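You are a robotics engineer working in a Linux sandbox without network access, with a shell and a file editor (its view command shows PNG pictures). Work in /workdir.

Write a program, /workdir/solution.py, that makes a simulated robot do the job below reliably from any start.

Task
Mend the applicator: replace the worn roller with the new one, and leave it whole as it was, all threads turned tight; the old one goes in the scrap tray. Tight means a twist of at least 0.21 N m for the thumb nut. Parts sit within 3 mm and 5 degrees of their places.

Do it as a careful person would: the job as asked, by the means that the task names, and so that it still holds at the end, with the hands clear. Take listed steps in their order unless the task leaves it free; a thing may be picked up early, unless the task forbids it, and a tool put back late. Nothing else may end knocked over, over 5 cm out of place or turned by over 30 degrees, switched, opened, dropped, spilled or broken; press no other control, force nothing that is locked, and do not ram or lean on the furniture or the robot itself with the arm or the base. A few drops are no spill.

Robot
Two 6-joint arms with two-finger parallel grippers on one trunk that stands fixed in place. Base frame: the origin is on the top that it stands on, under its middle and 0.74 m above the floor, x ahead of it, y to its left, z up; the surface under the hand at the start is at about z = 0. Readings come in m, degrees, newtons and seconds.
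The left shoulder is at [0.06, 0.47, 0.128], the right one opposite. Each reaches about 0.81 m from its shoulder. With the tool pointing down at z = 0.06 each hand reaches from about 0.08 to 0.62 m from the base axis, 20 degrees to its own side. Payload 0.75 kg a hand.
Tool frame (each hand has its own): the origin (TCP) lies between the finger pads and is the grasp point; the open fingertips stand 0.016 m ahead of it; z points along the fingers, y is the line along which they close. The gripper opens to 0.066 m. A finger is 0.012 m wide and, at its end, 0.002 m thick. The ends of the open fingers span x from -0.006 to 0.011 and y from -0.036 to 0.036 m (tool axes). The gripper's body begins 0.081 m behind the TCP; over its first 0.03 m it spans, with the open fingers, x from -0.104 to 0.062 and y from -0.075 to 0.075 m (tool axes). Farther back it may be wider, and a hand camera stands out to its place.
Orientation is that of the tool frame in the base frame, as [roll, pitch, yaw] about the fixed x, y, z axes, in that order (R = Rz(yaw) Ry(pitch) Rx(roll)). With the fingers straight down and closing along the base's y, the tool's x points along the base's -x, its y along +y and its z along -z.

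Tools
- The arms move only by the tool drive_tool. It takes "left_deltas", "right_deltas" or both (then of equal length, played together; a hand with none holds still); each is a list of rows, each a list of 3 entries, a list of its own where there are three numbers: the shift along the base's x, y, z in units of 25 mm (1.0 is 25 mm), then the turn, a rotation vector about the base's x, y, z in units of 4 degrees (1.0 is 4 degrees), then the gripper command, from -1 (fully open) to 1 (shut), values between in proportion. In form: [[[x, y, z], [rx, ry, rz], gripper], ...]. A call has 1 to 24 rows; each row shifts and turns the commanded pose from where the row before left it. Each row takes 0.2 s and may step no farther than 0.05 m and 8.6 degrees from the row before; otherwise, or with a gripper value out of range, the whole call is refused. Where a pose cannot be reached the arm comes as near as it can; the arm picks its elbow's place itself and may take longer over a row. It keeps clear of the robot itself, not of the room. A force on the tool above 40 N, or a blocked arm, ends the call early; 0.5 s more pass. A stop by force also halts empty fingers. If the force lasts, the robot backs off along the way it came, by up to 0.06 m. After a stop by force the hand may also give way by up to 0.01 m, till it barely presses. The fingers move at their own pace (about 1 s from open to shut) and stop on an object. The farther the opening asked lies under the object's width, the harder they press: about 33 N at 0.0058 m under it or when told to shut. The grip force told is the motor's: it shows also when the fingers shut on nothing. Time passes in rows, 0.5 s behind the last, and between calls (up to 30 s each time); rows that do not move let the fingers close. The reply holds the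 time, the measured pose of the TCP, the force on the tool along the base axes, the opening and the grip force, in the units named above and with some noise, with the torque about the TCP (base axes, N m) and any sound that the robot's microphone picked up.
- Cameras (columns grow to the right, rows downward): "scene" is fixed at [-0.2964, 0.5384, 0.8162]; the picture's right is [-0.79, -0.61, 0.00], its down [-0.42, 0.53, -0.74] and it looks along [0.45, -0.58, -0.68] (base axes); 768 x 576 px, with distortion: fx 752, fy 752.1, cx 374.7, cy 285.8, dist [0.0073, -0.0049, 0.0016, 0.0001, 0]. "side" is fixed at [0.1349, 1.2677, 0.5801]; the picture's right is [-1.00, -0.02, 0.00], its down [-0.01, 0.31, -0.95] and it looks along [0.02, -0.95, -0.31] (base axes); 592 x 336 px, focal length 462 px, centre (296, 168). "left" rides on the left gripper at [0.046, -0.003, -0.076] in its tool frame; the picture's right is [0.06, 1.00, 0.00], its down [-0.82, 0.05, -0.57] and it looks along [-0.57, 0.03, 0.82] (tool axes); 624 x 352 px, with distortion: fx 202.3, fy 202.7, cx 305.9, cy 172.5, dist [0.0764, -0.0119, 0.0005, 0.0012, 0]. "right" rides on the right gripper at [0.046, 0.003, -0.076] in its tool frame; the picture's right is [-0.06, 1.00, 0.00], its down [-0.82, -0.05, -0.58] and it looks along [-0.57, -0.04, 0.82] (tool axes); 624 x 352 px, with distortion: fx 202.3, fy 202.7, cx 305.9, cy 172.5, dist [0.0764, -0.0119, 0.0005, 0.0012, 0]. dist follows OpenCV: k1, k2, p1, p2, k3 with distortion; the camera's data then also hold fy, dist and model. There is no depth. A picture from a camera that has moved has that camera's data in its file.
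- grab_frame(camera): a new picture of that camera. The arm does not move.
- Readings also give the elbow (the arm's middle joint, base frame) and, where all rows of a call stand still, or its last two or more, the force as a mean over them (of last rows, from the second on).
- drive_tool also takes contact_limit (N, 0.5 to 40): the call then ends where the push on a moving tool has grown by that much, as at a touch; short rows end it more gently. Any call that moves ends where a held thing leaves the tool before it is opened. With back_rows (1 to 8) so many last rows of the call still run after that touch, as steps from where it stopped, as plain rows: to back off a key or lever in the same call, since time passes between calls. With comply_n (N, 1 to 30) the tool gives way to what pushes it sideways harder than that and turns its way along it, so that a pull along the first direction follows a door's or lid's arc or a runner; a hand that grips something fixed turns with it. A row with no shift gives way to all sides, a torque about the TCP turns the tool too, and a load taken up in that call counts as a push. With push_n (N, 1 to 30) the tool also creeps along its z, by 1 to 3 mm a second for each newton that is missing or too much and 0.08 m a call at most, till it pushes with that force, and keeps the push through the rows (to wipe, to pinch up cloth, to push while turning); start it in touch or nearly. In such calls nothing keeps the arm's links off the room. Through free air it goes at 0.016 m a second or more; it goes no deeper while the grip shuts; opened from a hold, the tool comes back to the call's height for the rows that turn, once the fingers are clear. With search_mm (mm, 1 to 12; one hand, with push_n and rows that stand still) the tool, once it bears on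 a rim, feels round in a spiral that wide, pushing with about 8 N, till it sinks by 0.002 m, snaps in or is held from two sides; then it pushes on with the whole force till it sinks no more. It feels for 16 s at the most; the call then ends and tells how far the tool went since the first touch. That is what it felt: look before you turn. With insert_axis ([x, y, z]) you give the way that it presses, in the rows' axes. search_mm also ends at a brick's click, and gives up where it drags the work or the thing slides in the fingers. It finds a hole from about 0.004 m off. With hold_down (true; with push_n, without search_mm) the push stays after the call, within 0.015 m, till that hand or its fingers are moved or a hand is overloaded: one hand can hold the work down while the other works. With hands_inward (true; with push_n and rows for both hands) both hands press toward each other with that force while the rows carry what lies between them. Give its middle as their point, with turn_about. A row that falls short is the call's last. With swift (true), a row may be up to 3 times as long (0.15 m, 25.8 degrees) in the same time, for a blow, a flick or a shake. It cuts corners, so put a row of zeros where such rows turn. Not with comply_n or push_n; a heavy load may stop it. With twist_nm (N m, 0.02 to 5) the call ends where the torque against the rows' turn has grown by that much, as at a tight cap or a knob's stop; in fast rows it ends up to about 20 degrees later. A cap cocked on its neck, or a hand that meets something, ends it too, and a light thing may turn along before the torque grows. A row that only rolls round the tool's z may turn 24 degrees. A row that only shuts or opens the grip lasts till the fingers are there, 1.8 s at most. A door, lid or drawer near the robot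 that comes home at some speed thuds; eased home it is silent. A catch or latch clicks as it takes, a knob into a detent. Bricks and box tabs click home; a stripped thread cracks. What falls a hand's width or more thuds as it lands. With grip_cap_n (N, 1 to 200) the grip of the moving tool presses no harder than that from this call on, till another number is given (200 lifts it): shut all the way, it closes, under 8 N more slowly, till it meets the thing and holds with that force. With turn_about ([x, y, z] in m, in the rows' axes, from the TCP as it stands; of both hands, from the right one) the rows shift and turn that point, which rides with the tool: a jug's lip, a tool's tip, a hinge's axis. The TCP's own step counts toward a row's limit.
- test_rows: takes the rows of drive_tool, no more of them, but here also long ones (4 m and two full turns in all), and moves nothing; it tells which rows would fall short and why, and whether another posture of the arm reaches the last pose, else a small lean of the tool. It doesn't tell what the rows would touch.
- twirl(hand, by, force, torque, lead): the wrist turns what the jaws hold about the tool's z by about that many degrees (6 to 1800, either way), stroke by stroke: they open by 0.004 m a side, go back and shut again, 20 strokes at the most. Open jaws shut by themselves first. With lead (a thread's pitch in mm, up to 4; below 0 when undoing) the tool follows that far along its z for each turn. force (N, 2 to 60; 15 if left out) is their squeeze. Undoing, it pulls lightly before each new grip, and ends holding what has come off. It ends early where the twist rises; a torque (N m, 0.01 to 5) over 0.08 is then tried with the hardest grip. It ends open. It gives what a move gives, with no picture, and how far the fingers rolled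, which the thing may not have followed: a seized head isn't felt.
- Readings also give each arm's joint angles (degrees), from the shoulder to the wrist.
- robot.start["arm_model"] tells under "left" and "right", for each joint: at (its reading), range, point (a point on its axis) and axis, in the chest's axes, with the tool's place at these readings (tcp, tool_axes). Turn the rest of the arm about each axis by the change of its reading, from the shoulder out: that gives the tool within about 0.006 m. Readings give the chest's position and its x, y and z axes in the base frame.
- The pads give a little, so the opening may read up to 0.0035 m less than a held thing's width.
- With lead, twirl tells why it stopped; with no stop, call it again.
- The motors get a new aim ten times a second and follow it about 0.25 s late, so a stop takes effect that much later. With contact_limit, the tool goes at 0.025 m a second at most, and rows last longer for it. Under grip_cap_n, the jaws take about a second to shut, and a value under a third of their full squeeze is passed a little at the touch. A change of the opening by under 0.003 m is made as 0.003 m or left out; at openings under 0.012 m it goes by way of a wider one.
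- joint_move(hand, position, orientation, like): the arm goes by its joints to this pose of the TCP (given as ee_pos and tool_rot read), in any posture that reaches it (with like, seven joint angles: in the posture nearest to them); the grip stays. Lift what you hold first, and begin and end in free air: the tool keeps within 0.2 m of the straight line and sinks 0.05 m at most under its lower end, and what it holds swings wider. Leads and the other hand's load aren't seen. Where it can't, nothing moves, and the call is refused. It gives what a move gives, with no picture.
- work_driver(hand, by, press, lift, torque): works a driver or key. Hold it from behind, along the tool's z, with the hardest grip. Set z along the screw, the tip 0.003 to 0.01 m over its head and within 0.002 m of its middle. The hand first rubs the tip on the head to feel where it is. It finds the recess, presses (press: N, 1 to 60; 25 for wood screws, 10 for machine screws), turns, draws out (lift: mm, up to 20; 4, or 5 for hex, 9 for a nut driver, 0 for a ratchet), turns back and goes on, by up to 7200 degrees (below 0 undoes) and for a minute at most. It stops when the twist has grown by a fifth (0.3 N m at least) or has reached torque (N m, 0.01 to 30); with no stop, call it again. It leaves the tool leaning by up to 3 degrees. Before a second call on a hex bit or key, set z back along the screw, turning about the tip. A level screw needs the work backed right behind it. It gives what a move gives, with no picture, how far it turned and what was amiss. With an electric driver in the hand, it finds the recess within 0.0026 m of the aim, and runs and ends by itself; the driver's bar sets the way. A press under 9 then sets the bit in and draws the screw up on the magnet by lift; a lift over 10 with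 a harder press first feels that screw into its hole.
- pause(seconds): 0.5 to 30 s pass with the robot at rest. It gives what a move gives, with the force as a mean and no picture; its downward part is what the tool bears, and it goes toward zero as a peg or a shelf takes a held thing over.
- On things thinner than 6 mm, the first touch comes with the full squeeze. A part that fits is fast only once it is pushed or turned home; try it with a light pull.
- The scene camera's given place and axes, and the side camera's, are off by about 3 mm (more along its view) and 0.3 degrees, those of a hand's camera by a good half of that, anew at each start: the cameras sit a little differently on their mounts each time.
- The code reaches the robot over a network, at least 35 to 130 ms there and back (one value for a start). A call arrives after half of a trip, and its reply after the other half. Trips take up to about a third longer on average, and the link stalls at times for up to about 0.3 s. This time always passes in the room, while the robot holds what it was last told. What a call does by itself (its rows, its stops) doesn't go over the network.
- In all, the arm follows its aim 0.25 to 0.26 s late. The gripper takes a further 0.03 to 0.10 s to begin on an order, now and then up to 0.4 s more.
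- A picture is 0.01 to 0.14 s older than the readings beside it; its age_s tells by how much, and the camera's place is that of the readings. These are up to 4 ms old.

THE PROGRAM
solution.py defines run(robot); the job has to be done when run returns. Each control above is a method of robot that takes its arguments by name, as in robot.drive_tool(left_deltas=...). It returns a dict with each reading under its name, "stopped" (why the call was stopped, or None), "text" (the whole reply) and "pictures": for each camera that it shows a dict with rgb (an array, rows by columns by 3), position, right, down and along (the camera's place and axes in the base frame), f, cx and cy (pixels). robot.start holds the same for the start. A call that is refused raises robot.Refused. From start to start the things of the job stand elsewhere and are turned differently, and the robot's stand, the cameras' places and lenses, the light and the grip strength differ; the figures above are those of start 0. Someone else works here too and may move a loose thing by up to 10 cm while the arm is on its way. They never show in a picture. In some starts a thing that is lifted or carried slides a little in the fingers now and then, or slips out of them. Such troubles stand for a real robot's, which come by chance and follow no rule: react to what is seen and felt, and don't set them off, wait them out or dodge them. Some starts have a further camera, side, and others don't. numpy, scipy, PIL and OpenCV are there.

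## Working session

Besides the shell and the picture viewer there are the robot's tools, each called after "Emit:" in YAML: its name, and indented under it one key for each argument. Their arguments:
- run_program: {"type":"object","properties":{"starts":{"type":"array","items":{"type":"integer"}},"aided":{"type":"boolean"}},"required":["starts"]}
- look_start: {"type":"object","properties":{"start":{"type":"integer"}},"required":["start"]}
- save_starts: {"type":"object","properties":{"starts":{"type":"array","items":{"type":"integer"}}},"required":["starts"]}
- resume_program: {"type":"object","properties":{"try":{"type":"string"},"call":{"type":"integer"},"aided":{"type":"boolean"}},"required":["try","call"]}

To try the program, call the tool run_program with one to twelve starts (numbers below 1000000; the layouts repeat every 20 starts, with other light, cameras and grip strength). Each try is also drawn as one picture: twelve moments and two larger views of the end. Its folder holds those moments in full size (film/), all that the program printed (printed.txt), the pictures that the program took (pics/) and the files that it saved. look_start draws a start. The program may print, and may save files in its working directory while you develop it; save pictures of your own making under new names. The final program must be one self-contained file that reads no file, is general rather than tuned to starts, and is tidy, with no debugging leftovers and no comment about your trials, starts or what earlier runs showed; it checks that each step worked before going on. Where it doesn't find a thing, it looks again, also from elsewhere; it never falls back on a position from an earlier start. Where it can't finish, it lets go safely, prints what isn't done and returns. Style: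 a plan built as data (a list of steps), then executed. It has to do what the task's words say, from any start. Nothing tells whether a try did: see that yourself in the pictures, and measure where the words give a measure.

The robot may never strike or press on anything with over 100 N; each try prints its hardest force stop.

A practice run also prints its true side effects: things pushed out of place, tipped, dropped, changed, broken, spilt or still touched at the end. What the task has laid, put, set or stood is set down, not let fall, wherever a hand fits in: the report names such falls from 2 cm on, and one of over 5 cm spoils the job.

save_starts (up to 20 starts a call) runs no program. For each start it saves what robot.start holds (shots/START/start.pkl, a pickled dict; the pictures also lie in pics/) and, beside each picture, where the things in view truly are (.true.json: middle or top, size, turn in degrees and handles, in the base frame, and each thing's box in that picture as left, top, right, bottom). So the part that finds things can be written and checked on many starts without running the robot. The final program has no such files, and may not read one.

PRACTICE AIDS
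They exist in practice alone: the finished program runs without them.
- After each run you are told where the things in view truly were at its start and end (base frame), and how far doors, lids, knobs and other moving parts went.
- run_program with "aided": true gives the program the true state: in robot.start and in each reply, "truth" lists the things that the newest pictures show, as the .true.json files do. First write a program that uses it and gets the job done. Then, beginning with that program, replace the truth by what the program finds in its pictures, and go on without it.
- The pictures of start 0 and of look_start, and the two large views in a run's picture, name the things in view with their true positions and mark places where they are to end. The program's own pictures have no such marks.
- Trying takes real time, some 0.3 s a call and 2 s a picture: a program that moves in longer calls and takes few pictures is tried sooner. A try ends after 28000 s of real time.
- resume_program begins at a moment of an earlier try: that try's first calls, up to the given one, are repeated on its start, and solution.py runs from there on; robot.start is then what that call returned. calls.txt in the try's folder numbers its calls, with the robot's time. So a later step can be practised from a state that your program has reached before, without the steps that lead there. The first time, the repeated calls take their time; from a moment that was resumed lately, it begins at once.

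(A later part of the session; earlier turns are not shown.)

```bash
cd /workdir && cat src/d_hand.py src/e_bench.py
```

```text
# ---------------------------------------------------------------- one arm

ROW_SHIFT, ROW_TURN, MOST_ROWS = 0.025, 4.0, 24
STILL = np.zeros(6)
MOST_LAG = 0.011                        # how far beside its command the joints' friction can hold a free hand
FRICTION = np.array([8.0, 8.0, 5.0])    # N that it can add to the force reading
SEATED, LOOSE, HELD, LOST = "on the applicator", "loose", "held", "lost"


class Trouble(Exception):
    """A step did not go as it should."""


class Chain:
    """The arm's joints, from the model that the robot gives."""

    # Beyond these angles the arm is too straight, too folded or too twisted to be steered well.
    EASY_RANGE = np.array([(-180, 180), (-180, 180), (28, 155), (-75, 75), (20, 180), (-180, 180)])

    def __init__(self, start, side):
        model = start["arm_model"][side]
        chest = pose(start["chest position"], np.array(start["chest axes"]).T)
        self.joints = [n for n, axis in enumerate(model["axis"]) if any(axis)]
        axes = unit(np.array(model["axis"])[self.joints] @ chest[:3, :3].T)
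        self.signs = np.r_[np.sign(axes[0, 2]), 1, 1, 1, 1, -np.sign(axes[5, 2])]     # so that both arms count alike
        self.rest = np.array(model["at"])[self.joints] * self.signs
        limits = np.sort(np.array(model["range"])[self.joints] * self.signs[:, None]) + (5, -5)
        self.lowest, self.highest = np.clip(limits.T, *self.EASY_RANGE.T)
        self.points, self.axes = carry(chest, model["point"])[self.joints], axes * self.signs[:, None]
        self.tool = chest @ pose(model["tcp"], Rotation.from_matrix(np.array(model["tool_axes"]).T).as_matrix())
        self.shoulder = self.points[0, :2]
        self.length = np.linalg.norm(np.diff(self.points[[1, 2, 4]], axis=0), axis=1).sum()

    def place(self, angles):
        """The tool's pose, and its step for one degree of each joint."""
        motion, points, axes = np.eye(4), [], []
        for point, axis, rotation in zip(self.points, self.axes, turn(self.axes * (angles - self.rest)[:, None])):
            points.append(carry(motion, point))
            axes.append(motion[:3, :3] @ axis)
            motion = motion @ pose(point - rotation @ point, rotation)
        tool = motion @ self.tool
        return tool, np.c_[np.radians(np.cross(axes, tool[:3, 3] - points)), axes].T

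    def bearing(self, tool):
        return np.degrees(np.arctan2(*(tool[:2, 3] - self.shoulder)[::-1]))

    def solve(self, goal):
        """The joint angles for a pose, with the elbow up."""
        swing = wrap(self.bearing(goal) - self.bearing(self.tool))
        angles = np.array([self.rest[0] + swing, 0.0, 90.0, 0.0, 90.0, self.rest[5] + swing])
        angles[5] -= yaw_of(goal) - yaw_of(self.tool)
        for _ in range(30):
            tool, slopes = self.place(angles)
            slopes, miss = slopes / MM_DEGREES[:, None], gap(goal, tool) / MM_DEGREES
            change = np.linalg.solve(slopes.T @ slopes + 0.01 * np.eye(6), slopes.T @ miss)
            angles = angles + change / max(1.0, np.abs(change).max() / 20)
            if np.abs(change).max() < 0.01:
                break
        return wrap(angles)

    def span(self, goal):
        """How far from the shoulder the wrist is in this pose."""
        return np.linalg.norm(carry(goal @ inverse(self.tool), self.points[4]) - self.points[1])

    def allows(self, goal):
        angles = self.solve(goal)
        return ((angles > self.lowest) & (angles < self.highest)).all() and apart(goal, self.place(angles)[0]) < 0.001


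class ErrorMap:
    """Learns from pictures how far the tool truly lies from its reading (Gaussian process regression)."""

    JOINT_OFFSET = np.array([2.0, 1.0, 1.0, 2.5, 2.5, 2.5])
    JOINT_DRIFT = np.array([0.15, 0.25, 0.25, 0.3, 0.3, 0.3])
    JOINT_PLAY = np.array([0.05, 0.05, 0.05, 0.15, 0.15, 0.15])
    POSTURE_RANGE = np.array([40.0, 35.0, 45.0, 40.0, 40.0, 200.0])

    def __init__(self, chain):
        self.chain = chain
        self.places, self.errors = [], np.zeros(0)
        self.relations = self.weights = np.zeros((0, 0))

    def describe(self, angles):
        tool, slopes = self.chain.place(angles)
        return angles, slopes, tool[:3, :3], len(self.places)

    def relation(self, first, second):
        likeness_of_postures = np.exp(-0.5 * (((first[0] - second[0]) / self.POSTURE_RANGE) ** 2).sum())
        joints = self.JOINT_OFFSET ** 2 + self.JOINT_DRIFT ** 2 * likeness_of_postures
        joints = joints + self.JOINT_PLAY ** 2 * np.exp(-abs(first[3] - second[3]) / 4)
        result = first[1] * joints @ second[1].T
        result[:3, :3] += 0.007 ** 2 * np.eye(3) + 0.001 ** 2 * first[2] @ second[2].T
        result[3:, 3:] += 0.3 ** 2 * np.eye(3) + 0.3 ** 2 * first[2] @ second[2].T
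        return result

    def relations_to(self, here):
        return np.hstack([np.zeros((6, 0))] + [self.relation(here, place) for place in self.places])

    def add(self, angles, error, doubt):
        here = self.describe(angles)
        border = self.relations_to(here)
        self.relations = np.block([[self.relations, border.T], [border, self.relation(here, here) + doubt]])
        self.places.append(here)
        self.errors = np.r_[self.errors, error]
        self.weights = np.linalg.inv(self.relations)

    def at(self, angles):
        """The expected step from reading to true pose, and its spread."""
        here = self.describe(angles)
        relations = self.relations_to(here)
        shares = relations @ self.weights
        return shares @ self.errors, np.sqrt(np.abs(np.diag(self.relation(here, here) - shares @ relations.T)))


class Hand:
    """One arm with its gripper and camera.  Poses are true ones unless they are called readings."""

    def __init__(self, robot, side):
        self.robot, self.side = robot, side
        self.chain = Chain(robot.start, side)
        self.errors = ErrorMap(self.chain)
        self.load = self.held = None        # the part that it holds, and that part's pose in the tool frame
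        self.load_seen = self.astray = False
        self.dead_ends = []
        self.aim = self.home = fingers_down((*(self.chain.shoulder * (1, 0.77) + (0.19, 0)), 0.25), 0)
        self.note(robot.start)
        self.command, self.opening = self.reading, FULL_OPENING
        picture = robot.start["pictures"][side]
        self.lens, self.mount = Lens(picture), inverse(self.reading) @ stated_pose(picture)
        self.mount_found = self.find_mount(picture)

    def note(self, reply):
        def value(name):
            return np.array(reply[f"{self.side}_{name}"], float)

        self.reading = pose(value("ee_pos"), Rotation.from_euler("xyz", value("tool_rot"), degrees=True).as_matrix())
        self.angles, self.width = value("joint angles")[self.chain.joints] * self.chain.signs, float(value("width"))
        self.force, self.twist = value("force"), value("wrist_torque")[2]
        self.stopped, self.out_of_reach = reply.get("stopped"), "out of reach" in reply.get("text", "")
        self.update_tool()

    def update_tool(self):
        self.tool = shifted(self.reading, self.errors.at(self.angles)[0])
        if self.load:
            self.load.pose = self.tool @ self.held

    def reading_for(self, goal):
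        reading = goal
        for _ in range(2):
            reading = shifted(goal, -self.errors.at(self.chain.solve(reading))[0])
        return reading

    def angles_for(self, goal):
        return self.chain.solve(self.reading_for(goal))

    def reaches(self, goal):
        return self.chain.span(goal) < self.chain.length and self.chain.allows(self.reading_for(goal))

    def can_work_at(self, goal):
        """Whether the hand can come down to a pose, with the arm clear of its own base and of the trunk."""
        shoulder = self.chain.shoulder
        run = goal[:2, 3] - shoulder
        past_trunk = shoulder + run * np.clip(-shoulder @ run / (run @ run), 0, 1)
        misses = [gap(goal, end) for end in self.dead_ends]
        tried = any(np.hypot(*miss[:2]) < 0.04 and np.linalg.norm(miss[3:]) < 20 for miss in misses)
        return (np.linalg.norm(run) > 0.11 and np.linalg.norm(past_trunk) > 0.055 and not tried
                and self.reaches(goal) and self.reaches(raised(goal, 0.05)))

    def eased(self, goal):
        """The goal, leaning outward as far as it takes to reach it."""
        axis = np.cross(unit(np.r_[goal[:2, 3] - self.chain.shoulder, 0]), UP)
        leaning = (shifted(goal, np.r_[0, 0, 0, lean * axis]) for lean in range(0, 36, 5))
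        return next(filter(self.reaches, leaning), goal)

    def points(self):
        """Points on the gripper and its load, in the tool frame."""
        load = carry(self.held, self.load.kind.skin[0][::7]) if self.load else np.zeros((0, 3))
        return np.vstack([gripper_points(self.width if self.load else self.opening), load])

    def lifted(self, tool, level):
        """A pose, raised if need be till the gripper and its load are above a level."""
        return raised(tool, max(0.0, level - carry(tool, self.points())[:, 2].min()))

    def wound(self, goal, angle):
        """The goal spun so that the last joint stands at the angle."""
        return spun(goal, self.angles_for(goal)[5] - angle)

    # -- moving

    def rows(self, steps):
        grip = 1 - 2 * self.opening / FULL_OPENING
        return {f"{self.side}_deltas": [[(step[:3] / ROW_SHIFT).tolist(), (step[3:] / ROW_TURN).tolist(), grip] for step in steps]}

    def drive(self, steps, **options):
        """Play steps of the commanded pose, one row each.  Without options, any stop is trouble."""
        for first in range(0, len(steps), MOST_ROWS):
            batch = steps[first:first + MOST_ROWS]
            self.note(self.robot.drive_tool(**self.rows(batch), **options))
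            for step in batch:
                self.command = shifted(self.command, step)
            if self.stopped or self.out_of_reach:
                self.command = self.reading
            elif "push_n" in options:
                self.command = raised(self.command, self.reading[2, 3] - self.command[2, 3])
            if self.load and not self.grips(self.load):
                part, self.load = self.load, None
                part.state, part.fell = LOST, True
                raise Trouble(f"the {part.name} slipped out of the fingers")
            if self.stopped and not options:
                self.dead_ends += [self.aim] * int(is_leaning(self.aim))
                raise Trouble(f"the {self.side} hand was {self.stopped}")
            if self.out_of_reach:
                self.astray = True
                self.back_out("can't reach its goal")

    def back_out(self, why):
        """Give up the move, and note its aim so that the next try takes another."""
        self.dead_ends.append(self.aim)
        raise Trouble(f"the {self.side} hand {why}")

    def legs(self, goals):
        """The steps of the commanded pose from one of the poses to the next."""
        readings = [self.command] + [self.reading_for(goal) for goal in goals]
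        return [gap(after, before) for before, after in zip(readings, readings[1:])]

    def can_follow(self, goals):
        """Ask the robot whether the arm can go through the poses."""
        return "fall short" not in self.robot.test_rows(**self.rows(self.legs(goals)[:MOST_ROWS]))["text"]

    def follow(self, goals, pace=0.03):
        """Go through the poses on straight lines, in rows no longer than pace."""
        steps, self.aim = [], goals[-1]
        for leg in self.legs(goals):
            count = int(np.ceil(max(np.linalg.norm(leg[:3]) / pace, np.linalg.norm(leg[3:]) / 8.4, 1e-9)))
            steps += [leg / count] * count
        self.drive(steps)
        if (np.abs(gap(self.command, self.reading) / MM_DEGREES) > (20, 20, 40, 7, 7, 7)).any():
            self.astray = True
            self.back_out("fell short")

    def swing(self, goal):
        """Go to a pose through free air by the joints, which also makes the commanded pose known."""
        reading = self.reading_for(goal)
        angles = np.zeros(7)
        angles[self.chain.joints] = self.chain.solve(reading) * self.chain.signs
        self.note(self.robot.joint_move(
            hand=self.side, position=reading[:3, 3].tolist(), like=angles.tolist(),
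            orientation=Rotation.from_matrix(reading[:3, :3]).as_euler("xyz", degrees=True).tolist()))
        self.command, self.astray = reading, False

    def miss(self, goal):
        """The step to the goal, for the foot of what the hand holds or else for its tool point."""
        point = self.held if self.load else np.eye(4)
        return gap(goal @ point, self.tool @ point)

    def settle(self, goal):
        """Go to a pose in free air, unless the hand is about there."""
        if np.linalg.norm(self.miss(goal) / MM_DEGREES / (3, 3, 9, 1.5, 1.5, 2)) > 1:
            self.follow([goal], pace=0.02)

    def tempered(self, step):
        """A correction, cut short so that a hand that is held sideways doesn't pull harder and harder."""
        lag = gap(self.command, self.reading)[:2] + step[:2]
        return step - np.r_[lag - unit(lag) * min(np.linalg.norm(lag), MOST_LAG), 0, 0, 0, 0]

    def creep(self, goal, stride=0.007, limit=10.0):
        """Go up or down to a pose in short steps that also make up for drift.  False if the way is blocked."""
        line, idle = UP if self.load else rising(goal), None
        line = line * np.sign(self.miss(goal)[:3] @ line)
        for _ in range(int(self.miss(goal)[:3] @ line / stride) + 8):
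            step, before = self.miss(goal), self.tool[:3, 3]
            left = step[:3] @ line
            if left < 0.001:
                return True
            advance = min(stride, 0.8 * left + 0.0003)
            trim = self.tempered(np.r_[0.8 * (step[:3] - left * line), step[3:] * (0.3, 0.3, 0.5)])
            self.drive([trim + np.r_[advance * line, 0, 0, 0]])
            idle = np.clip(self.force, -FRICTION, FRICTION) if idle is None else idle
            if (idle - self.force) @ line > limit and (self.tool[:3, 3] - before) @ line < 0.6 * advance:
                return False
        return self.miss(goal)[:3] @ line < 0.003

    def align(self, goal, slack, lever=0.0):
        """Trim the place on its level, and the yaw by its effect at the lever's end."""
        for _ in range(6):
            step = self.miss(goal)
            aside, swung = np.hypot(*step[:2]), abs(np.radians(step[5])) * lever
            if max(aside, swung) < slack and step[2] < 0.002:
                break
            step[:2] *= 0.8 * (aside > slack / 2)
            step[2] *= step[2] > 0.0015
            step[3:] *= (0.0, 0.0, 0.7 * (swung > slack))
            self.drive([self.tempered(step)])

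    def set_opening(self, opening):
        self.opening = opening
        self.drive([STILL])

    def take(self, part):
        """Count the part between the shut fingers as held; the pads centre and square it."""
        held = inverse(self.tool) @ part.pose
< truncated lines 303-475 >
...s(GRID.shape[:2], bool)
        self.elbow_room = np.zeros(GRID.shape[:2], np.float32)     # distance to where unknown things may stand

    def bodies(self, *but):
        known = [self.frame] * bool(self.frame) + [part for part in self.parts.values() if part.state != LOST]
        return [body for body in known + self.robot_bodies if body not in but]

    def landmarks(self):
        seated = [part for part in self.parts.values() if part.state == SEATED and part.kind is not NUT]
        return [self.frame] + seated

    def neighbours(self, part, reach):
        """The loose parts that lie within reach of a part, the nearest first."""
        gaps = {other: other.distance(part.points()).min() for other in self.parts.values()
                if other.state == LOOSE and other is not part}
        return [other for other in sorted(gaps, key=gaps.get) if gaps[other] < reach]

    def table_cells(self, view, points):
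        """Which of the points on the table are in plain view, and which of them look like the table."""
        shade, tints, seen = view.probe(points, self.bodies())
        seen &= tints == TINT_NUMBER["table"]
        return seen, seen & (np.abs(shade - (-0.3, 0.005, 0.0)) < (0.75, 0.05, 0.03)).all(1)

    def map_table(self, view):
        eye = view.camera[:3, 3]
        cells = ~self.bare & (np.linalg.norm(GRID - eye, axis=-1) < 2 * eye[2])
        self.bare[cells] = self.table_cells(view, GRID[cells])[1]
        strange = ~self.bare & (clearance(self.bodies(), GRID + 0.003 * UP) > 0.012)
        self.elbow_room = room_in(1 - cv2.morphologyEx(strange.astype(np.uint8), cv2.MORPH_OPEN, np.ones((7, 7))))

    def is_bare(self, view, kind, place):
        """Whether nothing unknown shows where a thing is to be set down; if it does, the map learns of it."""
        feet = carry(place, kind.footprint() + kind.middle) * (1, 1, 0)
        cells = np.linalg.norm(GRID[:, :, None] - feet, axis=-1).min(-1) < kind.size[0] / 2 + 0.015
        seen, bare = self.table_cells(view, GRID[cells])
        strange = np.zeros(cells.shape, np.uint8)
        strange[cells] = seen & ~bare
        strange = cv2.morphologyEx(strange, cv2.MORPH_OPEN, np.ones((5, 5))) > 0
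        self.bare &= ~strange
        return not strange.any()

    def free_places(self, part, near):
        """Upright poses for a part on bare table with room for the fingers, the nearest to a point first."""
        free = cv2.morphologyEx(self.bare.astype(np.uint8), cv2.MORPH_CLOSE, np.ones((3, 3)))
        for height in (0.003, 0.012):
            free &= clearance(self.bodies(part), GRID + height * UP) > 0
        room = room_in(free) - part.kind.size[0] / 2
        spots, options = GRID[::3, ::3].reshape(-1, 3), []
        detour = np.linalg.norm(spots[:, :2] - near[:2], axis=1)
        detour += 4 * np.maximum(0.125 - self.elbow_room[::3, ::3].ravel(), 0)
        detour += 4 * np.maximum(0.14 - clearance(self.robot_bodies[1:], spots + 0.1 * UP), 0)
        for other in self.parts.values():
            if other.fell and other.state == LOOSE:
                detour += 6 * np.maximum(0.1 - other.distance(spots), 0)
        for swing in [0] if part.kind.round else range(-75, 91, 15):
            yaw = swing + yaw_of(part.seat)
            feet = spots[:, None] + carry(upright((0, 0, 0), yaw), part.kind.footprint())
            margin = sample(room, cell_of(feet)).min(1)
            beyond = np.maximum(feet[..., 0].max(1) - self.frame.pose[0, 3] - 0.13, 0)
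            cost = detour + 6 * np.maximum(0.04 - margin, 0) + 5 * beyond + abs(swing) / 1500
            options += [(cost[n], n, yaw) for n in np.flatnonzero(margin > 0.015)]
        places = np.zeros((0, 3))
        for _, n, yaw in sorted(options)[:1500]:
            place = np.r_[spots[n, :2], yaw / 1000]
            if (np.linalg.norm(places - place, axis=1) > 0.01 + len(places) / 2000).all():
                places = np.vstack([places, place])
                yield upright(spots[n], yaw)

    def floor(self, *but):
        """For each cell of GRID the height of what a small thing would come to rest on."""
        heights = np.zeros(GRID.shape[:2], np.float32)
        for body in self.bodies(*but, *self.robot_bodies):
            local = carry(inverse(body.pose), GRID)
            for solid in body.solids if getattr(body, "state", None) != HELD else []:
                heights = np.maximum(heights, (solid.aside(local) < 0) * np.float32(body.pose[2, 3] + solid.high))
        return cv2.morphologyEx(heights, cv2.MORPH_OPEN, np.ones((5, 5)))

    # -- finding things

    def sightings(self, view, kind, level, others, count):
        """The places on a level or floor where the picture has most of the colour and outline of a kind of thing."""
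        places = GRID + np.asarray(level)[..., None] * UP
        shade, tints, seen = view.probe(places.reshape(-1, 3) + kind.middle, others)
        own, expected = likeness(shade, TINT_NUMBER[kind.tint]) ** 0.5, likeness(shade, tints) ** 0.5
        match = (own / (own + expected + 0.1) * seen * (tints != TINT_NUMBER[kind.tint])).reshape(GRID.shape[:2])
        half = np.array(kind.size[:2]) / 2
        span = np.arange(-int(np.hypot(*half) / CELL) - 4, int(np.hypot(*half) / CELL) + 5) * CELL
        offsets = np.stack(np.meshgrid(span, span, indexing="ij"), -1)
        yaws, scores = [0] if kind.round else range(-90, 90, 6), []
        for yaw in yaws:
            outside = (np.abs(offsets @ turn([0, 0, yaw])[:2, :2]) - half).max(-1)
            inside, ring = outside < 0, (outside > 0.005) & (outside < 0.016)
            kernel = inside / inside.sum() - 0.7 * ring / ring.sum()
            scores.append(cv2.filter2D(match.astype(np.float32), -1, kernel, borderType=cv2.BORDER_CONSTANT))
        scores = np.array(scores)
        if self.frame:
            scores *= cv2.dilate(self.bare.astype(np.uint8), np.ones((21, 21))) | (self.frame.distance(GRID) < 0.02)
            scores[:, GRID[..., 0] > FRONT + 0.04] *= 0.5
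        for _ in range(count):
            turned, row, column = np.unravel_index(scores.argmax(), scores.shape)
            if scores.max() < 0.08:
                return
            yield upright(places[row, column], yaws[turned])
            scores[:, np.linalg.norm(GRID - GRID[row, column], axis=-1) < 1.5 * half[0]] = 0

    def slide_to_ends(self, view, plate, others):
        """The plate's pose slid along its length till its ends lie where its colour ends; its holes repeat."""
        along, up = np.arange(-0.3, 0.3, 0.002), plate[2, :3]
        uppermost = np.copysign(0.012, up[0]) + 0.008 * up[0], 0, 0.005 + 0.005 * up[2]
        points = carry(plate, along[:, None] * (0, 1, 0) + uppermost)
        shade, tints, seen = view.probe(points, others)
        own, expected = likeness(shade, TINT_NUMBER[PLATE.tint]) ** 0.5, likeness(shade, tints) ** 0.5
        eye = view.camera[:3, 3]
        seen &= cast(others, eye, unit(points - eye))[0] > np.linalg.norm(points - eye, axis=1)
        votes = (own / (own + expected + 0.05) - 0.4) * seen * (tints != TINT_NUMBER[PLATE.tint])
        shifts = along[np.abs(along) < 0.13]
        scores = (np.abs(along - shifts[:, None]) < PLATE.size[1] / 2) @ votes - 20 * np.abs(shifts)
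        return plate @ pose((0, shifts[scores.argmax()], 0))

    def match(self, view, part, guess, slack=0.006, lift=0.003, tilt=0.0, swing=5.0):
        """Fit a resting part to the picture from a guess; how well it fits (0 to 1), and its pose."""
        trial, others = Body(part.solids, guess), self.bodies(part)
        middle = carry(guess, part.kind.middle)
        drift, tilt = np.radians(view.unsteady) * np.linalg.norm(middle - view.camera[:3, 3]), tilt + view.unsteady
        swing = 0.0 if part.kind.round and tilt_of(guess) < 10 else swing
        spread = slack + drift, slack + drift, lift + drift, tilt, tilt, swing
        fit = view.fit([trial], others, pose(middle), spread)
        if part.kind is PLATE:
            fitted, trial.pose = trial.pose, self.slide_to_ends(view, trial.pose, others)
            if apart(fitted, trial.pose) > 0.001:
                fit = view.fit([trial], others, pose(trial.pose[:3, 3]), spread, search=False)
        return fit.share * view.agreement(trial, others) * (fit.edges >= 10), trial.pose

    def confirm(self, view, part, least=GOOD_MATCH):
        """Whether a part shows about where it is believed to be; if so, its pose is corrected."""
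        leeway = dict(slack=0.001, swing=0.5) if part.state == SEATED else dict(tilt=5.0 * (not part.stands_on_table()))
        score, place = self.match(view, part, part.pose, **leeway)
        if score > least:
            part.pose = place
        return score > least

    def restfulness(self, part, poses):
        """From 0 to 1, how nearly a part would touch something in each pose without sinking into what is fixed."""
        points, _, tints = part.kind.skin
        points = points[tints != TINT_NUMBER["hole"]][::7] @ poses[:, :3, :3].transpose(0, 2, 1) + poses[:, None, :3, 3]
        gaps = {body: body.distance(points).min(1) for body in self.bodies(part)}
        fixed = [gap for body, gap in gaps.items() if getattr(body, "state", SEATED) == SEATED] + [points[..., 2].min(1)]
        sunk, afloat = -np.min(fixed, 0) - 0.002, np.min(fixed + list(gaps.values()), 0) - 0.006
        return 1 / (1 + (np.maximum(sunk, 0) / 0.003) ** 2 + (np.maximum(afloat, 0) / 0.006) ** 2)

    def tumbles(self, view, part, place, explained):
        """The poses near a place in which a fallen part explains most of the picture, by several random searches."""
        kind, dice = part.kind, np.random.default_rng(0)
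        sight = unit(carry(place, kind.middle) - view.camera[:3, 3])
        wobble = (70, 70, 0) if kind.round else (12, 50, 8)
        best = np.array([place @ pose(kind.middle)] * 12)
        for searches, draws, least, most in [(12, 60, 0.7, 1.4)] + [(12, 25, 0.1, 0.6)] * 4 + [(5, 40, 0.02, 0.3)] * 8:
            scale = np.exp(dice.uniform(np.log(least), np.log(most), (searches * draws, 1)))
            scale[::draws] = 0
            steps = np.tile(np.eye(4), (len(scale), 1, 1))
            steps[:, :3, :3] = Rotation.from_euler("XYZ", scale * dice.normal(0, wobble, (len(scale), 3)), True).as_matrix()
            steps[:, :3, 3] = scale * dice.normal(0, 0.2 * np.array(kind.size), (len(scale), 3))
            trials = best[:searches].repeat(draws, 0) @ steps
            trials[:, :3, 3] += scale * dice.normal(0, 0.025, scale.shape) * sight
            poses = trials @ pose(-kind.middle)
            scores = (explained(poses) * (0.3 + self.restfulness(part, poses))).reshape(searches, draws)
            best = trials[(np.arange(searches) * draws + scores.argmax(1))[np.argsort(-scores.max(1))]]
        return best[:3] @ pose(-kind.middle)

    def hunt(self, view, part):
        """Seek a part anywhere in the picture: on its seat, standing or fallen.  How well it shows, or 0 if it doesn't."""
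        kind, others, found = part.kind, self.bodies(part), [(GOOD_MATCH, None)]
        levels = [0.0] if kind is TRAY else [0.0, PIN_TOP] if kind is PLATE else [self.floor(part)]
        places = [place for level in levels for place in self.sightings(view, kind, level, others, 3 if kind.round else 2)]

        def consider(guess, handicap=0.0, **leeway):
            score, place = self.match(view, part, guess, **leeway)
            found.append((score * self.restfulness(part, place[None])[0] ** 0.5 - handicap, place))

        def best():
            return max(found, key=lambda result: result[0])

        if part.pose is not None:
            consider(part.pose, tilt=5.0 * (tilt_of(part.pose) > 4))
        for place in places * (kind is NUT and part.fell):
            consider(overturned(kind, place), slack=0.01)
        for guess in [part.seat] * (part.seat is not None) + places + [spun(place, 90) for place in places if kind is TRAY]:
            if best()[0] < CLEAR_MATCH:
                consider(guess, slack=0.01, swing=12.0)
        explained = None
        for place in places * (kind is not TRAY):
            if best()[0] < CLEAR_MATCH:
                explained = explained or view.evidence(kind, others)
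                rests = np.array([rest for _, rest in part.settings(place)])
                consider(rests[explained(rests).argmax()], slack=0.008, swing=12.0)
            if best()[0] < CLEAR_MATCH:
                for guess in self.tumbles(view, part, place, explained):
                    consider(guess, handicap=0.1, slack=0.003, tilt=4.0, swing=4.0)
        score, place = best()
        if place is None:
            return 0.0
        part.pose = raised(part.same_way_round(place), max(0.0, -carry(place, kind.skin[0])[:, 2].min()))
        part.state = SEATED if part.is_on_seat() and not part.fell else LOOSE
        return score

    def find_applicator(self, view):
        """Seek the whole applicator by its side plate, and list its parts."""
        best, slant = (GOOD_MATCH, None), view.unsteady
        for bar in self.sightings(view, PLATE, PLATE_SEAT, self.robot_bodies, 2):
            for half_turn in (0, 180):
                frame = Body(FRAME, spun(raised(bar, -PLATE_SEAT), half_turn))
                plate = Body(PLATE.solids, raised(frame.pose, PLATE_SEAT))
                spread = np.r_[np.array([0.008, 0.008, 0.002]) + 0.005 * slant, slant, slant, 4.0]
                fit = view.fit([frame, plate], self.robot_bodies, plate.pose, spread)
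                score = fit.share * view.agreement(frame, [plate] + self.robot_bodies)
                best = max(best, (score, frame.pose), key=lambda result: result[0])
        if best[1] is None:
            return False
        self.frame = Body(FRAME, upright(best[1][:3, 3] * (1, 1, 0), yaw_of(best[1])))
        for name, kind, y, height in (
                ("side plate", PLATE, 0.0, PLATE_SEAT), ("first nut", NUT, -STUD_Y, NUT_SEAT),
                ("second nut", NUT, STUD_Y, NUT_SEAT), ("worn roller", WORN_ROLLER, -PIN_Y, ROLLER_SEAT),
                ("sound roller", ROLLER, PIN_Y, ROLLER_SEAT)):
            self.parts[name] = Part(name, kind, self.frame.pose @ pose((0, y, height)))
        self.parts.update({name: Part(name, kind) for name, kind in (("new roller", ROLLER), ("scrap tray", TRAY))})
        self.tell_rollers_apart(view)
        return True

    def tell_rollers_apart(self, view):
        """Decide by their colours which pin bears the worn roller; the new one is to take its place."""
        worn, sound = self.parts["worn roller"], self.parts["sound roller"]
        others = self.bodies(worn, sound)

        def score(*places):
            return sum(view.agreement(Body(part.solids, place), others) for part, place in zip((worn, sound), places))

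        if score(sound.pose, worn.pose) > score(worn.pose, sound.pose):
            worn.pose, sound.pose = worn.seat, sound.seat = sound.seat, worn.seat
        self.parts["new roller"].seat = worn.seat
```

```bash
cd /workdir && sed -n 295,400p src/d_hand.py; sed -n 1,80p src/e_bench.py
```

```text
    def set_opening(self, opening):
        self.opening = opening
        self.drive([STILL])

    def take(self, part):
        """Count the part between the shut fingers as held; the pads centre and square it."""
        held = inverse(self.tool) @ part.pose
        nearest = np.arange(3) == np.abs(held[1, :3]).argmax()
        across = unit(held[1, :3] * ((1, 1, 0) if part.kind.round and not nearest[2] else nearest))
        held = pose(axes=turn(np.degrees(np.cross(held[:3, :3] @ across, (0, 1, 0))))) @ held
        held[1, 3] -= carry(held, part.kind.middle)[1]
        self.load, self.held, self.load_seen, part.state = part, held, True, HELD
        self.update_tool()

    def let_go(self, state):
        part, self.load = self.load, None
        part.state, part.fell = state, state == LOST
        self.set_opening(part.kind.opening(self.held))

    def grips(self, part):
        return -0.007 < self.width - part.kind.width(inverse(self.tool) @ part.pose) < 0.004

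    def holds_squarely(self):
        """Whether its load lies in the fingers as it must to be fitted."""
        kind = self.load.kind
        offset = abs(carry(self.held, kind.middle)[0])
        return self.load_seen and 180 - tilt_of(self.held) <= kind.most_lean and offset < kind.most_offset

    def roll(self, angle, rise=0.0, pace=23.9, **options):
        """Turn about the tool's own axis, anticlockwise from above."""
        count = int(np.ceil(abs(angle) / pace))
        self.drive([np.r_[0, 0, rise, -angle * self.command[:3, 2]] / count] * count, **options)

    # -- seeing

    def finger(self, side, shares):
        """Points on one finger's outline in the tool frame; side n of the outline has shares n to n + 1."""
        corners = np.vstack([FINGER, FINGER[:1]])
        points = np.stack([np.interp(shares, np.arange(len(corners)), column) for column in corners.T], -1)
        return (points + (0, self.width / 2, 0)) * (1, side, 1)

    def find_mount(self, picture):
        """Correct the camera's place on the gripper by the outline of the fingers, if that shows well."""
        view = View(picture, stated_pose(picture))
        shares = np.r_[np.linspace(1.25, 1.95, 16), np.linspace(2.15, 2.85, 8), np.linspace(3.03, 3.47, 18)]
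        points = np.vstack([self.finger(side, shares) for side in (-1, 1)])
        ahead = np.vstack([self.finger(side, shares + 0.001 * side) for side in (-1, 1)])
        tints = [np.full(len(points), TINT_NUMBER[tint]) for tint in ("table", "dark")]
        start, offset = self.mount, np.zeros(3)

        def pixels(spots, offset):
            return self.lens.project(carry(inverse(pose(offset * 1e-3) @ start), spots))

        for reach, slack in ((10, 3.0), (6, 1.0), (3, 0.4), (2, 0.3)):
            normals = unit(pixels(ahead, offset) - pixels(points, offset))[:, ::-1] * [1, -1]
            found, score = view.edges(pixels(points, offset), normals, *tints, reach)
            weight = np.sqrt(score) * (score > 0.08)
            offset = least_squares(
                lambda trial: np.r_[((pixels(points, trial) - found) * normals).sum(1) * weight, 0.1 * trial],
                offset, loss="cauchy", f_scale=slack).x
        good = (weight > 0) & (np.abs(((pixels(points, offset) - found) * normals).sum(1)) < 0.8)
        if min(good[np.tile(shares.astype(int), 2) == side].mean() for side in (1, 2, 3)) < 0.45:
            return False
        self.mount, self.errors = pose(offset * 1e-3) @ start, ErrorMap(self.chain)
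        self.update_tool()
        return True

    def view(self):
        picture = self.robot.grab_frame(camera=self.side)["pictures"][self.side]
        self.mount_found = self.mount_found or self.find_mount(picture)
        hidden = np.zeros(picture["rgb"].shape[:2], np.uint8)
        for side in (-1, 1):
            outline = carry(inverse(self.mount), self.finger(side, np.arange(0, len(FINGER), 0.125)))
            cv2.fillPoly(hidden, [np.rint(self.lens.project(outline)).astype(np.int32)], 1)
        hidden = cv2.dilate(hidden, np.ones((5, 5), np.uint8))
        return View(picture, self.tool @ self.mount, hidden, self.errors.at(self.angles)[1][3:].max())

    def sight(self, view, fixed, others):
        """Find the hand's true pose from bodies whose place is known.  False if the picture doesn't tell."""
        spread = 1.5 * self.errors.at(self.angles)[1] + MM_DEGREES * (1.5, 1.5, 1.5, 0.5, 0.5, 0.5)
        fit = view.fit(fixed, others, pose(self.tool[:3, 3]), spread, by_camera=True)
        sure = fit.edges >= 60 and fit.share >= 0.6
        if sure:
            self.errors.add(self.angles, gap(view.camera @ inverse(self.mount), self.reading), fit.doubt)
            self.update_tool()
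        view.camera, view.unsteady = self.tool @ self.mount, self.errors.at(self.angles)[1][3:].max()
        return sure

    def see_load(self, view, others):
        """Find how the load lies in the fingers now, if the picture tells."""
        for doubt in (1.0, 3.0):
            trial = Body(self.load.solids, self.load.pose)
            spread = MM_DEGREES * (3 * doubt, 0.4, 3 * doubt, 0.5, 5 * doubt, 0.0 if self.load.kind.round else 1.0)
            fit = view.fit([trial], others, self.tool, spread)
            self.load_seen = fit.share * view.agreement(trial, others) > GOOD_MATCH
            if self.load_seen:
                self.held = inverse(self.tool) @ trial.pose
                return self.update_tool()

# ---------------------------------------------------------------- the bench and the things on it

FRONT = 0.35    # the hands keep short of this where they can; farther ahead the cameras see poorly
CELL = 0.004
GRID = CELL * np.mgrid[-40:120, -180:160, 0:1][..., 0].transpose(1, 2, 0)


def cell_of(points):
    """The places of points in GRID, as pixels of an image that has a value for each cell."""
    return ((points - GRID[0, 0]) / CELL)[..., 1::-1]


def room_in(free):
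    """For each cell of GRID the distance to the nearest one that isn't free."""
    return CELL * cv2.distanceTransform(np.pad(free.astype(np.uint8), 1), cv2.DIST_L2, 5)[1:-1, 1:-1]


def overturned(kind, place):
    return place @ pose(2 * kind.middle, turn([0, 180, 0]))


class Part(Body):
    """A loose thing; seat is its pose in the mended applicator."""

    def __init__(self, name, kind, seat=None):
        super().__init__(kind.solids, seat)
        self.name, self.kind, self.seat = name, kind, seat
        self.state = LOST if seat is None else SEATED
        self.fell = False       # whether it has yet to be picked up after a fall
        self.searches = 0       # how often in a row it has been sought in vain

    def middle(self):
        return carry(self.pose, self.kind.middle)

    def points(self):
        return carry(self.pose, self.kind.skin[0])

    def guises(self, place):
        """The poses that look the same as a given one."""
        return [place] if self.kind in (NUT, TRAY) else [place, overturned(self.kind, place)]

    def same_way_round(self, place):
        """Of the poses that look like a given one, the most upright; the plate keeps its ends as they were."""
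        if self.kind is PLATE and place[:3, 1] @ self.pose[:3, 1] < 0:
            place = place @ upright((0, 0, 0), 180)
        return max(self.guises(place), key=lambda guise: guise[2, 2])

    def settings(self, spot):
        """The ways to set it down at an upright pose: where it is let go, and where it then rests."""
        half, length = self.kind.size[0] / 2, self.kind.size[2]
        spot = self.same_way_round(spot)
        if self.kind.round:
            lying = pose((-length / 2, 0, half), turn([0, 90, 0]))
            return [(rest, rest) for rest in [spot] + [spun(spot, yaw) @ lying for yaw in range(0, 360, 30)]]
        tipped = pose((-half, 0, 0), turn([0, -55, 0])) @ pose((half, 0, 0))
        return [(rest @ tip, rest) for tip in (np.eye(4), tipped) for rest in (spot, spun(spot, 180))]

    def is_on_seat(self):
        leeway = (0.0025, 0.0025, 0.006 if self.kind is NUT else 0.0025)
        return self.seat is not None and tilt_of(self.pose) < 4 and (np.abs(gap(self.pose, self.seat)[:3]) < leeway).all()

    def is_on_pin(self):
        step = gap(self.pose, self.seat)
        return np.hypot(*step[:2]) < 0.006 and step[2] < entry_height(self) + 0.003

    def stands_on_table(self):
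        return self.state == LOOSE and self.pose[2, 3] < 0.008 and tilt_of(self.pose) < 4


def entry_height(part):
    """How high over its seat a part meets the top of its pin or stud."""
    return (STUD_TOP if part.kind in (NUT, PLATE) else PIN_TOP) - part.seat[2, 3]


class Bench:
    """What the pictures have shown of the bench."""

    def __init__(self, shoulders):
        self.robot_bodies = [Body(TRUNK, pose())] + [Body(ARM_BASE, pose((*place, 0))) for place in shoulders]
```

```bash
cd /workdir && cat src/f_moves.py
```

```text
# ---------------------------------------------------------------- looking, fetching and setting down

SAFE_LEVEL = 0.13       # fingertips and loads travel above this height
LOOK_LEVEL = 0.19       # height of the tool point for a picture from above
TRUNK_BERTH = 0.18      # how far from the trunk the tool goes round it
SPINS = np.array([upright((0, 0, 0), yaw) for yaw in range(0, 360, 15)])
NEARBY = sorted(0.025 * np.mgrid[-8:9, -8:9].reshape(2, -1).T, key=np.linalg.norm)
LOOKOUTS = np.array([(0.23, y, 0.0) for y in np.arange(-0.6, 0.6, 0.13)] + [(0.0, -0.2, 0.0), (0.0, 0.2, 0.0)])


class Mover:
    """Both hands at the bench: they find parts and take them from place to place."""

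    def __init__(self, robot):
        self.robot = robot
        self.hands = [Hand(robot, side) for side in ("right", "left")]
        self.bench = Bench([hand.chain.shoulder for hand in self.hands])

    def holder(self, part):
        return next((hand for hand in self.hands if hand.load is part), None)

    def nearer_hand(self, point):
        return min(self.hands, key=lambda hand: np.linalg.norm(hand.chain.shoulder - point[:2]))

    # -- travelling

    def crossing(self, hand, start, end):
        """Poses from start to end that keep the last joint in its range, and the tool off the trunk."""
        joints = hand.angles_for(hand.eased(end)) - hand.angles_for(hand.eased(start))
        spin = joints[0] - joints[5]
        spin += wrap(yaw_of(end) - yaw_of(start) - spin)
        rest = gap(end, spun(start, spin))
        shares = np.linspace(0, 1, 2 + int(max(apart(start, end) / 0.06, abs(spin) / 33)))
        way = [shifted(spun(start, share * spin), share * rest) for share in shares]
        room = [self.bench.robot_bodies[0].distance(carry(tool, hand.points())).min() for tool in way]
        if min(room) < min(0.025, room[0], room[-1]) - 0.002:
            outward = [np.maximum(TRUNK_BERTH / np.hypot(*tool[:2, 3]) - 1, 0) * tool[:3, 3] * (1, 1, 0) for tool in way]
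            way = [start] + [pose(shift) @ tool for shift, tool in zip(outward, way)] + [end]
        return way

    def route(self, hand, goal):
        """Poses that lead to a goal over the top of everything; a leaning tool points down while it crosses."""
        step, ends = gap(goal, hand.tool), (hand.tool, goal)
        if np.hypot(*step[:2]) < 0.02 and np.linalg.norm(step[3:]) < 15:
            return [hand.eased(goal)]
        level = [fingers_down(tool[:3, 3], yaw_of(tool)) if is_leaning(tool) else tool for tool in ends]
        way = self.crossing(hand, *(hand.lifted(tool, SAFE_LEVEL) for tool in level))
        way = [hand.tool] * int(is_leaning(hand.tool)) + way + [goal] * int(is_leaning(goal))
        return [hand.eased(hand.lifted(tool, SAFE_LEVEL)) for tool in way] + [hand.eased(goal)]

    def make_way(self, hand):
        for other in self.hands:
            if other is not hand:
                self.go_home(other)

    def way_is_open(self, hand, goal):
        """Whether a hand can get to a pose; the robot is asked if that is leaning, or close to its own body."""
        if not is_leaning(goal) and clearance(self.bench.robot_bodies, goal[:3, 3] * (1, 1, 0) + 0.12 * UP) > 0.125:
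            return True
        self.make_way(hand)
        is_open = hand.can_follow(self.route(hand, backed(goal, 0.05)) + [goal])
        hand.dead_ends += [goal] * (not is_open)
        return is_open

    def travel(self, hand, goal):
        """Go to a pose, with the other hand out of the way."""
        if goal is not hand.home:
            self.make_way(hand)
        hand.follow(self.route(hand, goal))

    def go_home(self, hand):
        if apart(hand.tool, hand.home) > 0.03:
            self.travel(hand, hand.home)

    # -- looking

    def look(self, hand):
        """Take a picture, and learn from it where the hand truly is and how its load lies."""
        view = hand.view()
        if self.bench.frame:
            landmarks = self.bench.landmarks()
            hand.sight(view, landmarks, self.bench.bodies(*landmarks))
        if hand.load:
            hand.see_load(view, self.bench.bodies(hand.load))
        self.bench.map_table(view)
        return view

    def look_over(self, point, yaw):
        """A picture from high over a point, or as near to there as is safe; it is widest along the yaw's y axis."""
        hand = self.nearer_hand(point)
        if not hand.load:
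            hand.opening = FULL_OPENING
        points = hand.points()
        for offset, half_turn in product(NEARBY, (0, 180)):
            tool = fingers_down((*(np.minimum(point[:2], (FRONT, 1.0)) + offset), LOOK_LEVEL), yaw + half_turn)
            if (abs(wrap(yaw + half_turn - hand.chain.bearing(tool))) < 130 and tool[0, 3] <= FRONT
                    and clearance(self.bench.robot_bodies, carry(tool, points)).min() > 0.04
                    and hand.can_work_at(tool) and self.way_is_open(hand, tool)):
                self.travel(hand, tool)
                break
        return self.look(hand)

    def overview(self):
        for hand in self.hands:
            self.go_home(hand)
        picture = self.robot.grab_frame(camera="scene")["pictures"]["scene"]
        view = View(picture, stated_pose(picture))
        self.bench.map_table(view)
        return view

    def tour(self, part=None):
        """Pictures of the bench: from over where a part was last known, from the scene camera, then from lookouts."""
        known = part is not None and part.pose is not None
        near = part.middle() if known else LOOKOUTS.mean(0)
        for yaw in [yaw_of(part.pose), yaw_of(part.pose) + 90] if known else []:
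            yield self.look_over(near, yaw)
        yield self.overview()
        for point in LOOKOUTS[np.linalg.norm(LOOKOUTS - near, axis=1).argsort()]:
            yield self.look_over(point, 90 - 45 * getattr(part, "searches", 0))

    def study(self, part):
        """Look from above at a part that has been sighted; True once two pictures in a row agree on its place."""
        for swing in (25, -25, 25):
            sighted = part.middle()
            if not self.bench.hunt(self.look_over(sighted, yaw_of(part.pose) + swing), part):
                break
            if np.linalg.norm(part.middle() - sighted) < 0.025:
                return True
        part.state = LOST
        return False

    def locate(self, part):
        """Find a lost part, and check on the loose ones that it may have knocked."""
        if not any(self.bench.hunt(view, part) and self.study(part) for view in self.tour(part)):
            part.searches += 1
            raise Trouble(f"the {part.name} is nowhere to be seen")
        part.searches = 0
        for other in self.bench.neighbours(part, 0.03):
            view = self.look_over(other.middle(), yaw_of(other.pose))
            if not self.bench.confirm(view, other):
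                self.bench.hunt(view, other)

    def verify(self, view, part):
        """Check that a part is still where it was, and correct its pose."""
        if not self.bench.confirm(view, part):
            part.state = LOST
            raise Trouble(f"the {part.name} is not where it was")

    # -- choosing grips and places

    def tool_for(self, hand, part, place, held, opening=None, now=False):
        """The roomiest pose of the tool that has the part at a place, or None; with now, the hand is about to go there."""
        level = upright((0, 0, 0), np.degrees(np.arctan2(place[2, 1], place[2, 0])))
        tools = (place @ level @ SPINS if part.kind.round else place[None]) @ inverse(held)
        tools = [tool for tool in tools[tools[:, 2, 2] < -0.6] if hand.chain.span(tool) < hand.chain.length]
        if not tools:
            return None
        outline = gripper_points(part.kind.opening(held) if opening is None else opening)
        points = np.array([carry(tool, outline) for tool in tools])
        above_table = (points[..., 2] > 0.06 * (FINGER_REACH - outline[:, 2]) - 0.001).all(1)   # the tips may touch it
        unknown = (sample(self.bench.elbow_room, cell_of(points)) < CELL) | (points[..., 0] > FRONT + points[..., 2] / 3)
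        blind = (unknown & (points[..., 2] < 0.15) & (outline[:, 2] < -0.08)).any(1) & [is_leaning(tool) for tool in tools]
        room = clearance(self.bench.bodies(part), points).min(1) * (above_table & ~blind)
        berth = np.minimum(clearance(self.bench.robot_bodies, points).min(1), 0.05)
        wrist = np.abs([wrap(yaw_of(tool) - hand.chain.bearing(tool)) for tool in tools])
        askew = np.abs([tool[2, 1] for tool in tools])
        for n in np.argsort(0.3 * unknown.mean(1) + 5e-5 * wrist + 0.03 * askew - 0.3 * berth - np.minimum(room, 0.02)):
            if room[n] > 0.002 and hand.can_work_at(tools[n]) and (not now or self.way_is_open(hand, tools[n])):
                return tools[n]
        return None

    def tool_to_put(self, hand, place, now=False):
        """The tool's pose with the load just over a place, or None."""
        return self.tool_for(hand, hand.load, raised(place, 0.003), hand.held, now=now)

    def grip_for(self, part, origin, place, use, now=False):
        """A hand, hold and tool pose of this use or better for a part at its origin; plain ones also reach the place."""
        holds = [hold for hold in part.kind.holds if hold.use <= use]
        for hold, guise, hand in product(holds, part.guises(origin), self.hands):
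            if use > PLAIN or self.tool_for(hand, part, place, hold.pose) is not None:
                tool = self.tool_for(hand, part, guise, hold.pose, hold.opening, now)
                if tool is not None:
                    return hand, hold, tool
        return None

    def best_grip(self, part, place):
        return next(filter(None, (self.grip_for(part, part.pose, place, use, now=True) for use in USES)), None)

    def stopover(self, hand, place):
        """Where the hand can let its load go, and where that then rests, so that it gets on best toward the place."""
        part = hand.load
        near = hand.home if part.kind is NUT else place if part.kind is PLATE else (part.pose + place) / 2
        spots = list(islice(self.bench.free_places(part, near[:3, 3]), 120))
        for use, spot in product((PLAIN, RIGHTING, SHIFTING), spots):
            for release, rest in part.settings(spot):
                if ((use > PLAIN or tilt_of(rest) < 1) and self.tool_to_put(hand, release) is not None
                        and self.grip_for(part, rest, place, use) and self.tool_to_put(hand, release, now=True) is not None):
                    return release, rest
        return None

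    # -- picking up and setting down

    def reach_for(self, part, hand, hold, tool):
        """Bring the fingers to a part by eye."""
        part.pose, grasp = tool @ hold.pose, inverse(hold.pose)
        hand.opening = hold.opening
        for _ in range(3):
            tool = part.pose @ grasp
            hover = self.headroom(part, hand, tool)
            self.travel(hand, backed(tool, hover))
            self.verify(self.look(hand), part)
            if apart(tool, part.pose @ grasp) < 0.008:
                break
        hand.follow([backed(part.pose @ grasp, hover - 0.012)])
        if not hand.creep(part.pose @ grasp, stride=0.012) and hand.miss(part.pose @ grasp)[2] < -0.003:
            hand.back_out(f"met something on its way to the {part.name}")
        if hold.use < DRAGGING:
            view = self.look(hand)
            if hold.use == PLAIN:
                self.verify(view, part)
            else:
                self.bench.confirm(view, part, least=FAIR_MATCH)
            if apart(hand.tool, part.pose @ grasp) > 0.015:
                raise Trouble(f"the {part.name} does not lie between the fingers")
            hand.align(part.pose @ grasp, min(0.0018, 0.4 * part.kind.most_offset), lever=min(0.06, part.kind.size[1] / 2))
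            if hand.miss(part.pose @ grasp)[2] < 0:
                hand.creep(part.pose @ grasp)

    def headroom(self, part, hand, tool):
        """How far the empty hand backs off from a part for its fingertips to be well above it."""
        near = part.points()[np.linalg.norm(part.points() - tool[:3, 3], axis=1) < 0.08]
        return near[:, 2].max(initial=0.0) - carry(tool, hand.points())[:, 2].min() + 0.025

    def drag(self, hand, part):
        """With the fingertips on a flat part, slide it away from what hems it in."""
        def room(shift):
            return sum(clearance(self.bench.bodies(part), part.points()[::5] + share * shift).min() for share in (0.2, 1))

        shift = max(0.03 * SPINS[:, :3, 0], key=room)
        part.state, part.pose = LOST, pose(shift) @ part.pose
        hand.drive([STILL] * 5, push_n=5)
        hand.drive([np.r_[shift, 0, 0, 0] / 8] * 8, push_n=5)
        hand.follow([raised(hand.tool, 0.03)], pace=0.015)

    def make_room(self, part):
        """Take a loose neighbour away from a part that the fingers can't get at.  False if there is none to take."""
        for other in self.bench.neighbours(part, 0.03):
            if other.kind is not TRAY and self.grip_for(other, other.pose, other.seat, SHIFTING):
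                self.park(self.pick_up(other, other.seat), other.seat)
                return True
        return False

    def pick_up(self, part, place):
        """Take a part, if possible so that it can go straight to the place."""
        grip = self.best_grip(part, place)
        if (grip is None or grip[1].use == DRAGGING) and self.make_room(part):
            raise Trouble(f"the {part.name} was hemmed in")
        if grip is None:
            part.state = LOST
            raise Trouble(f"no hand could get at the {part.name}")
        hand, hold, _ = grip
        self.reach_for(part, *grip)
        if hold.use == DRAGGING:
            self.drag(hand, part)
            raise Trouble(f"the {part.name} was hemmed in")
        hand.set_opening(SHUT)
        if not hand.grips(part):
            part.state = LOST
            hand.back_out(f"missed the {part.name}")
        lift = 0.008 + entry_height(part) * part.is_on_pin()
        hand.take(part)
        if not hand.creep(raised(hand.tool, lift), stride=0.01, limit=25.0):
            raise Trouble(f"the {part.name} is stuck")
        return hand

    def hover_over(self, hand, place, height):
        """Carry the load to a height over a place and look; the view, and the load's pose when it is there."""
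        tool = self.tool_to_put(hand, place, now=True)
        if tool is None:
            raise Trouble(f"there is no room to put the {hand.load.name} down")
        place = raised(tool, -0.003) @ hand.held
        self.travel(hand, raised(tool, height - 0.003))
        return self.look(hand), place

    def set_down(self, hand, place, rest):
        """Lower the load till it is felt to bear on the place below it, and let it come to its rest."""
        part, tool = hand.load, place @ inverse(hand.held)
        hand.follow([raised(tool, 0.055), raised(tool, 0.025)], pace=0.02)
        if hand.creep(raised(tool, 0.005), stride=0.01):
            hand.creep(raised(tool, -0.02), stride=0.003, limit=6.0)
        if hand.load_seen and part.pose[2, 3] - place[2, 3] > 0.012:
            hand.back_out(f"met something under the {part.name}")
        hand.drive([np.r_[0, 0, 0.002, 0, 0, 0]])
        self.release(hand, LOOSE, pose(gap(part.pose, place)[:3] * (1, 1, 0)) @ rest)

    def release(self, hand, state, place):
        part = hand.load
        hand.let_go(state)
        part.pose = place
        hand.follow([hand.eased(backed(hand.tool, self.headroom(part, hand, hand.tool)))], pace=0.02)
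        self.verify(self.look(hand), part)

    def park(self, hand, place):
        """Set the load down on the table, within reach of a hand that can take it on to the place."""
        part, tour = hand.load, self.tour()
        for _ in range(6):
            stopover = self.stopover(hand, place)
            if stopover is None:
                next(tour)
                continue
            view, spot = self.hover_over(hand, stopover[0], 0.075)
            if self.bench.is_bare(view, part.kind, stopover[1]):
                return self.set_down(hand, spot, stopover[1])
        raise Trouble(f"there is no free place for the {part.name}")

    def bring(self, part, place):
        """Get a part into a hand that can fit it at the place, by way of the table if need be."""
        for _ in range(5):
            hand = self.holder(part) or self.pick_up(part, place)
            if hand.holds_squarely() and self.tool_to_put(hand, place) is not None:
                return hand
            self.park(hand, place)
        raise Trouble(f"the {part.name} can't be brought to its place")

    def recover(self):
        """After trouble: let go of what is stuck or wrongly gripped, and lift the hands clear."""
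        for hand in self.hands:
            if not hand.load and hand.opening == SHUT:
                hand.set_opening(min(hand.width + 0.016, FULL_OPENING))
            astray = hand.astray
            with suppress(Trouble):
                low = hand.tool[2, 3] < 0.16
                if low and not hand.creep(hand.eased(backed(hand.tool, 0.03)), stride=0.012, limit=25.0):
                    if hand.load and hand.load.is_on_pin():
                        hand.let_go(SEATED if hand.load.kind is NUT else LOST)
                if astray:
                    hand.follow([hand.eased(hand.lifted(hand.tool, SAFE_LEVEL + 0.06))])
            if astray and carry(hand.tool, hand.points())[:, 2].min() > SAFE_LEVEL:
                with suppress(self.robot.Refused):
                    hand.swing(hand.home)
```

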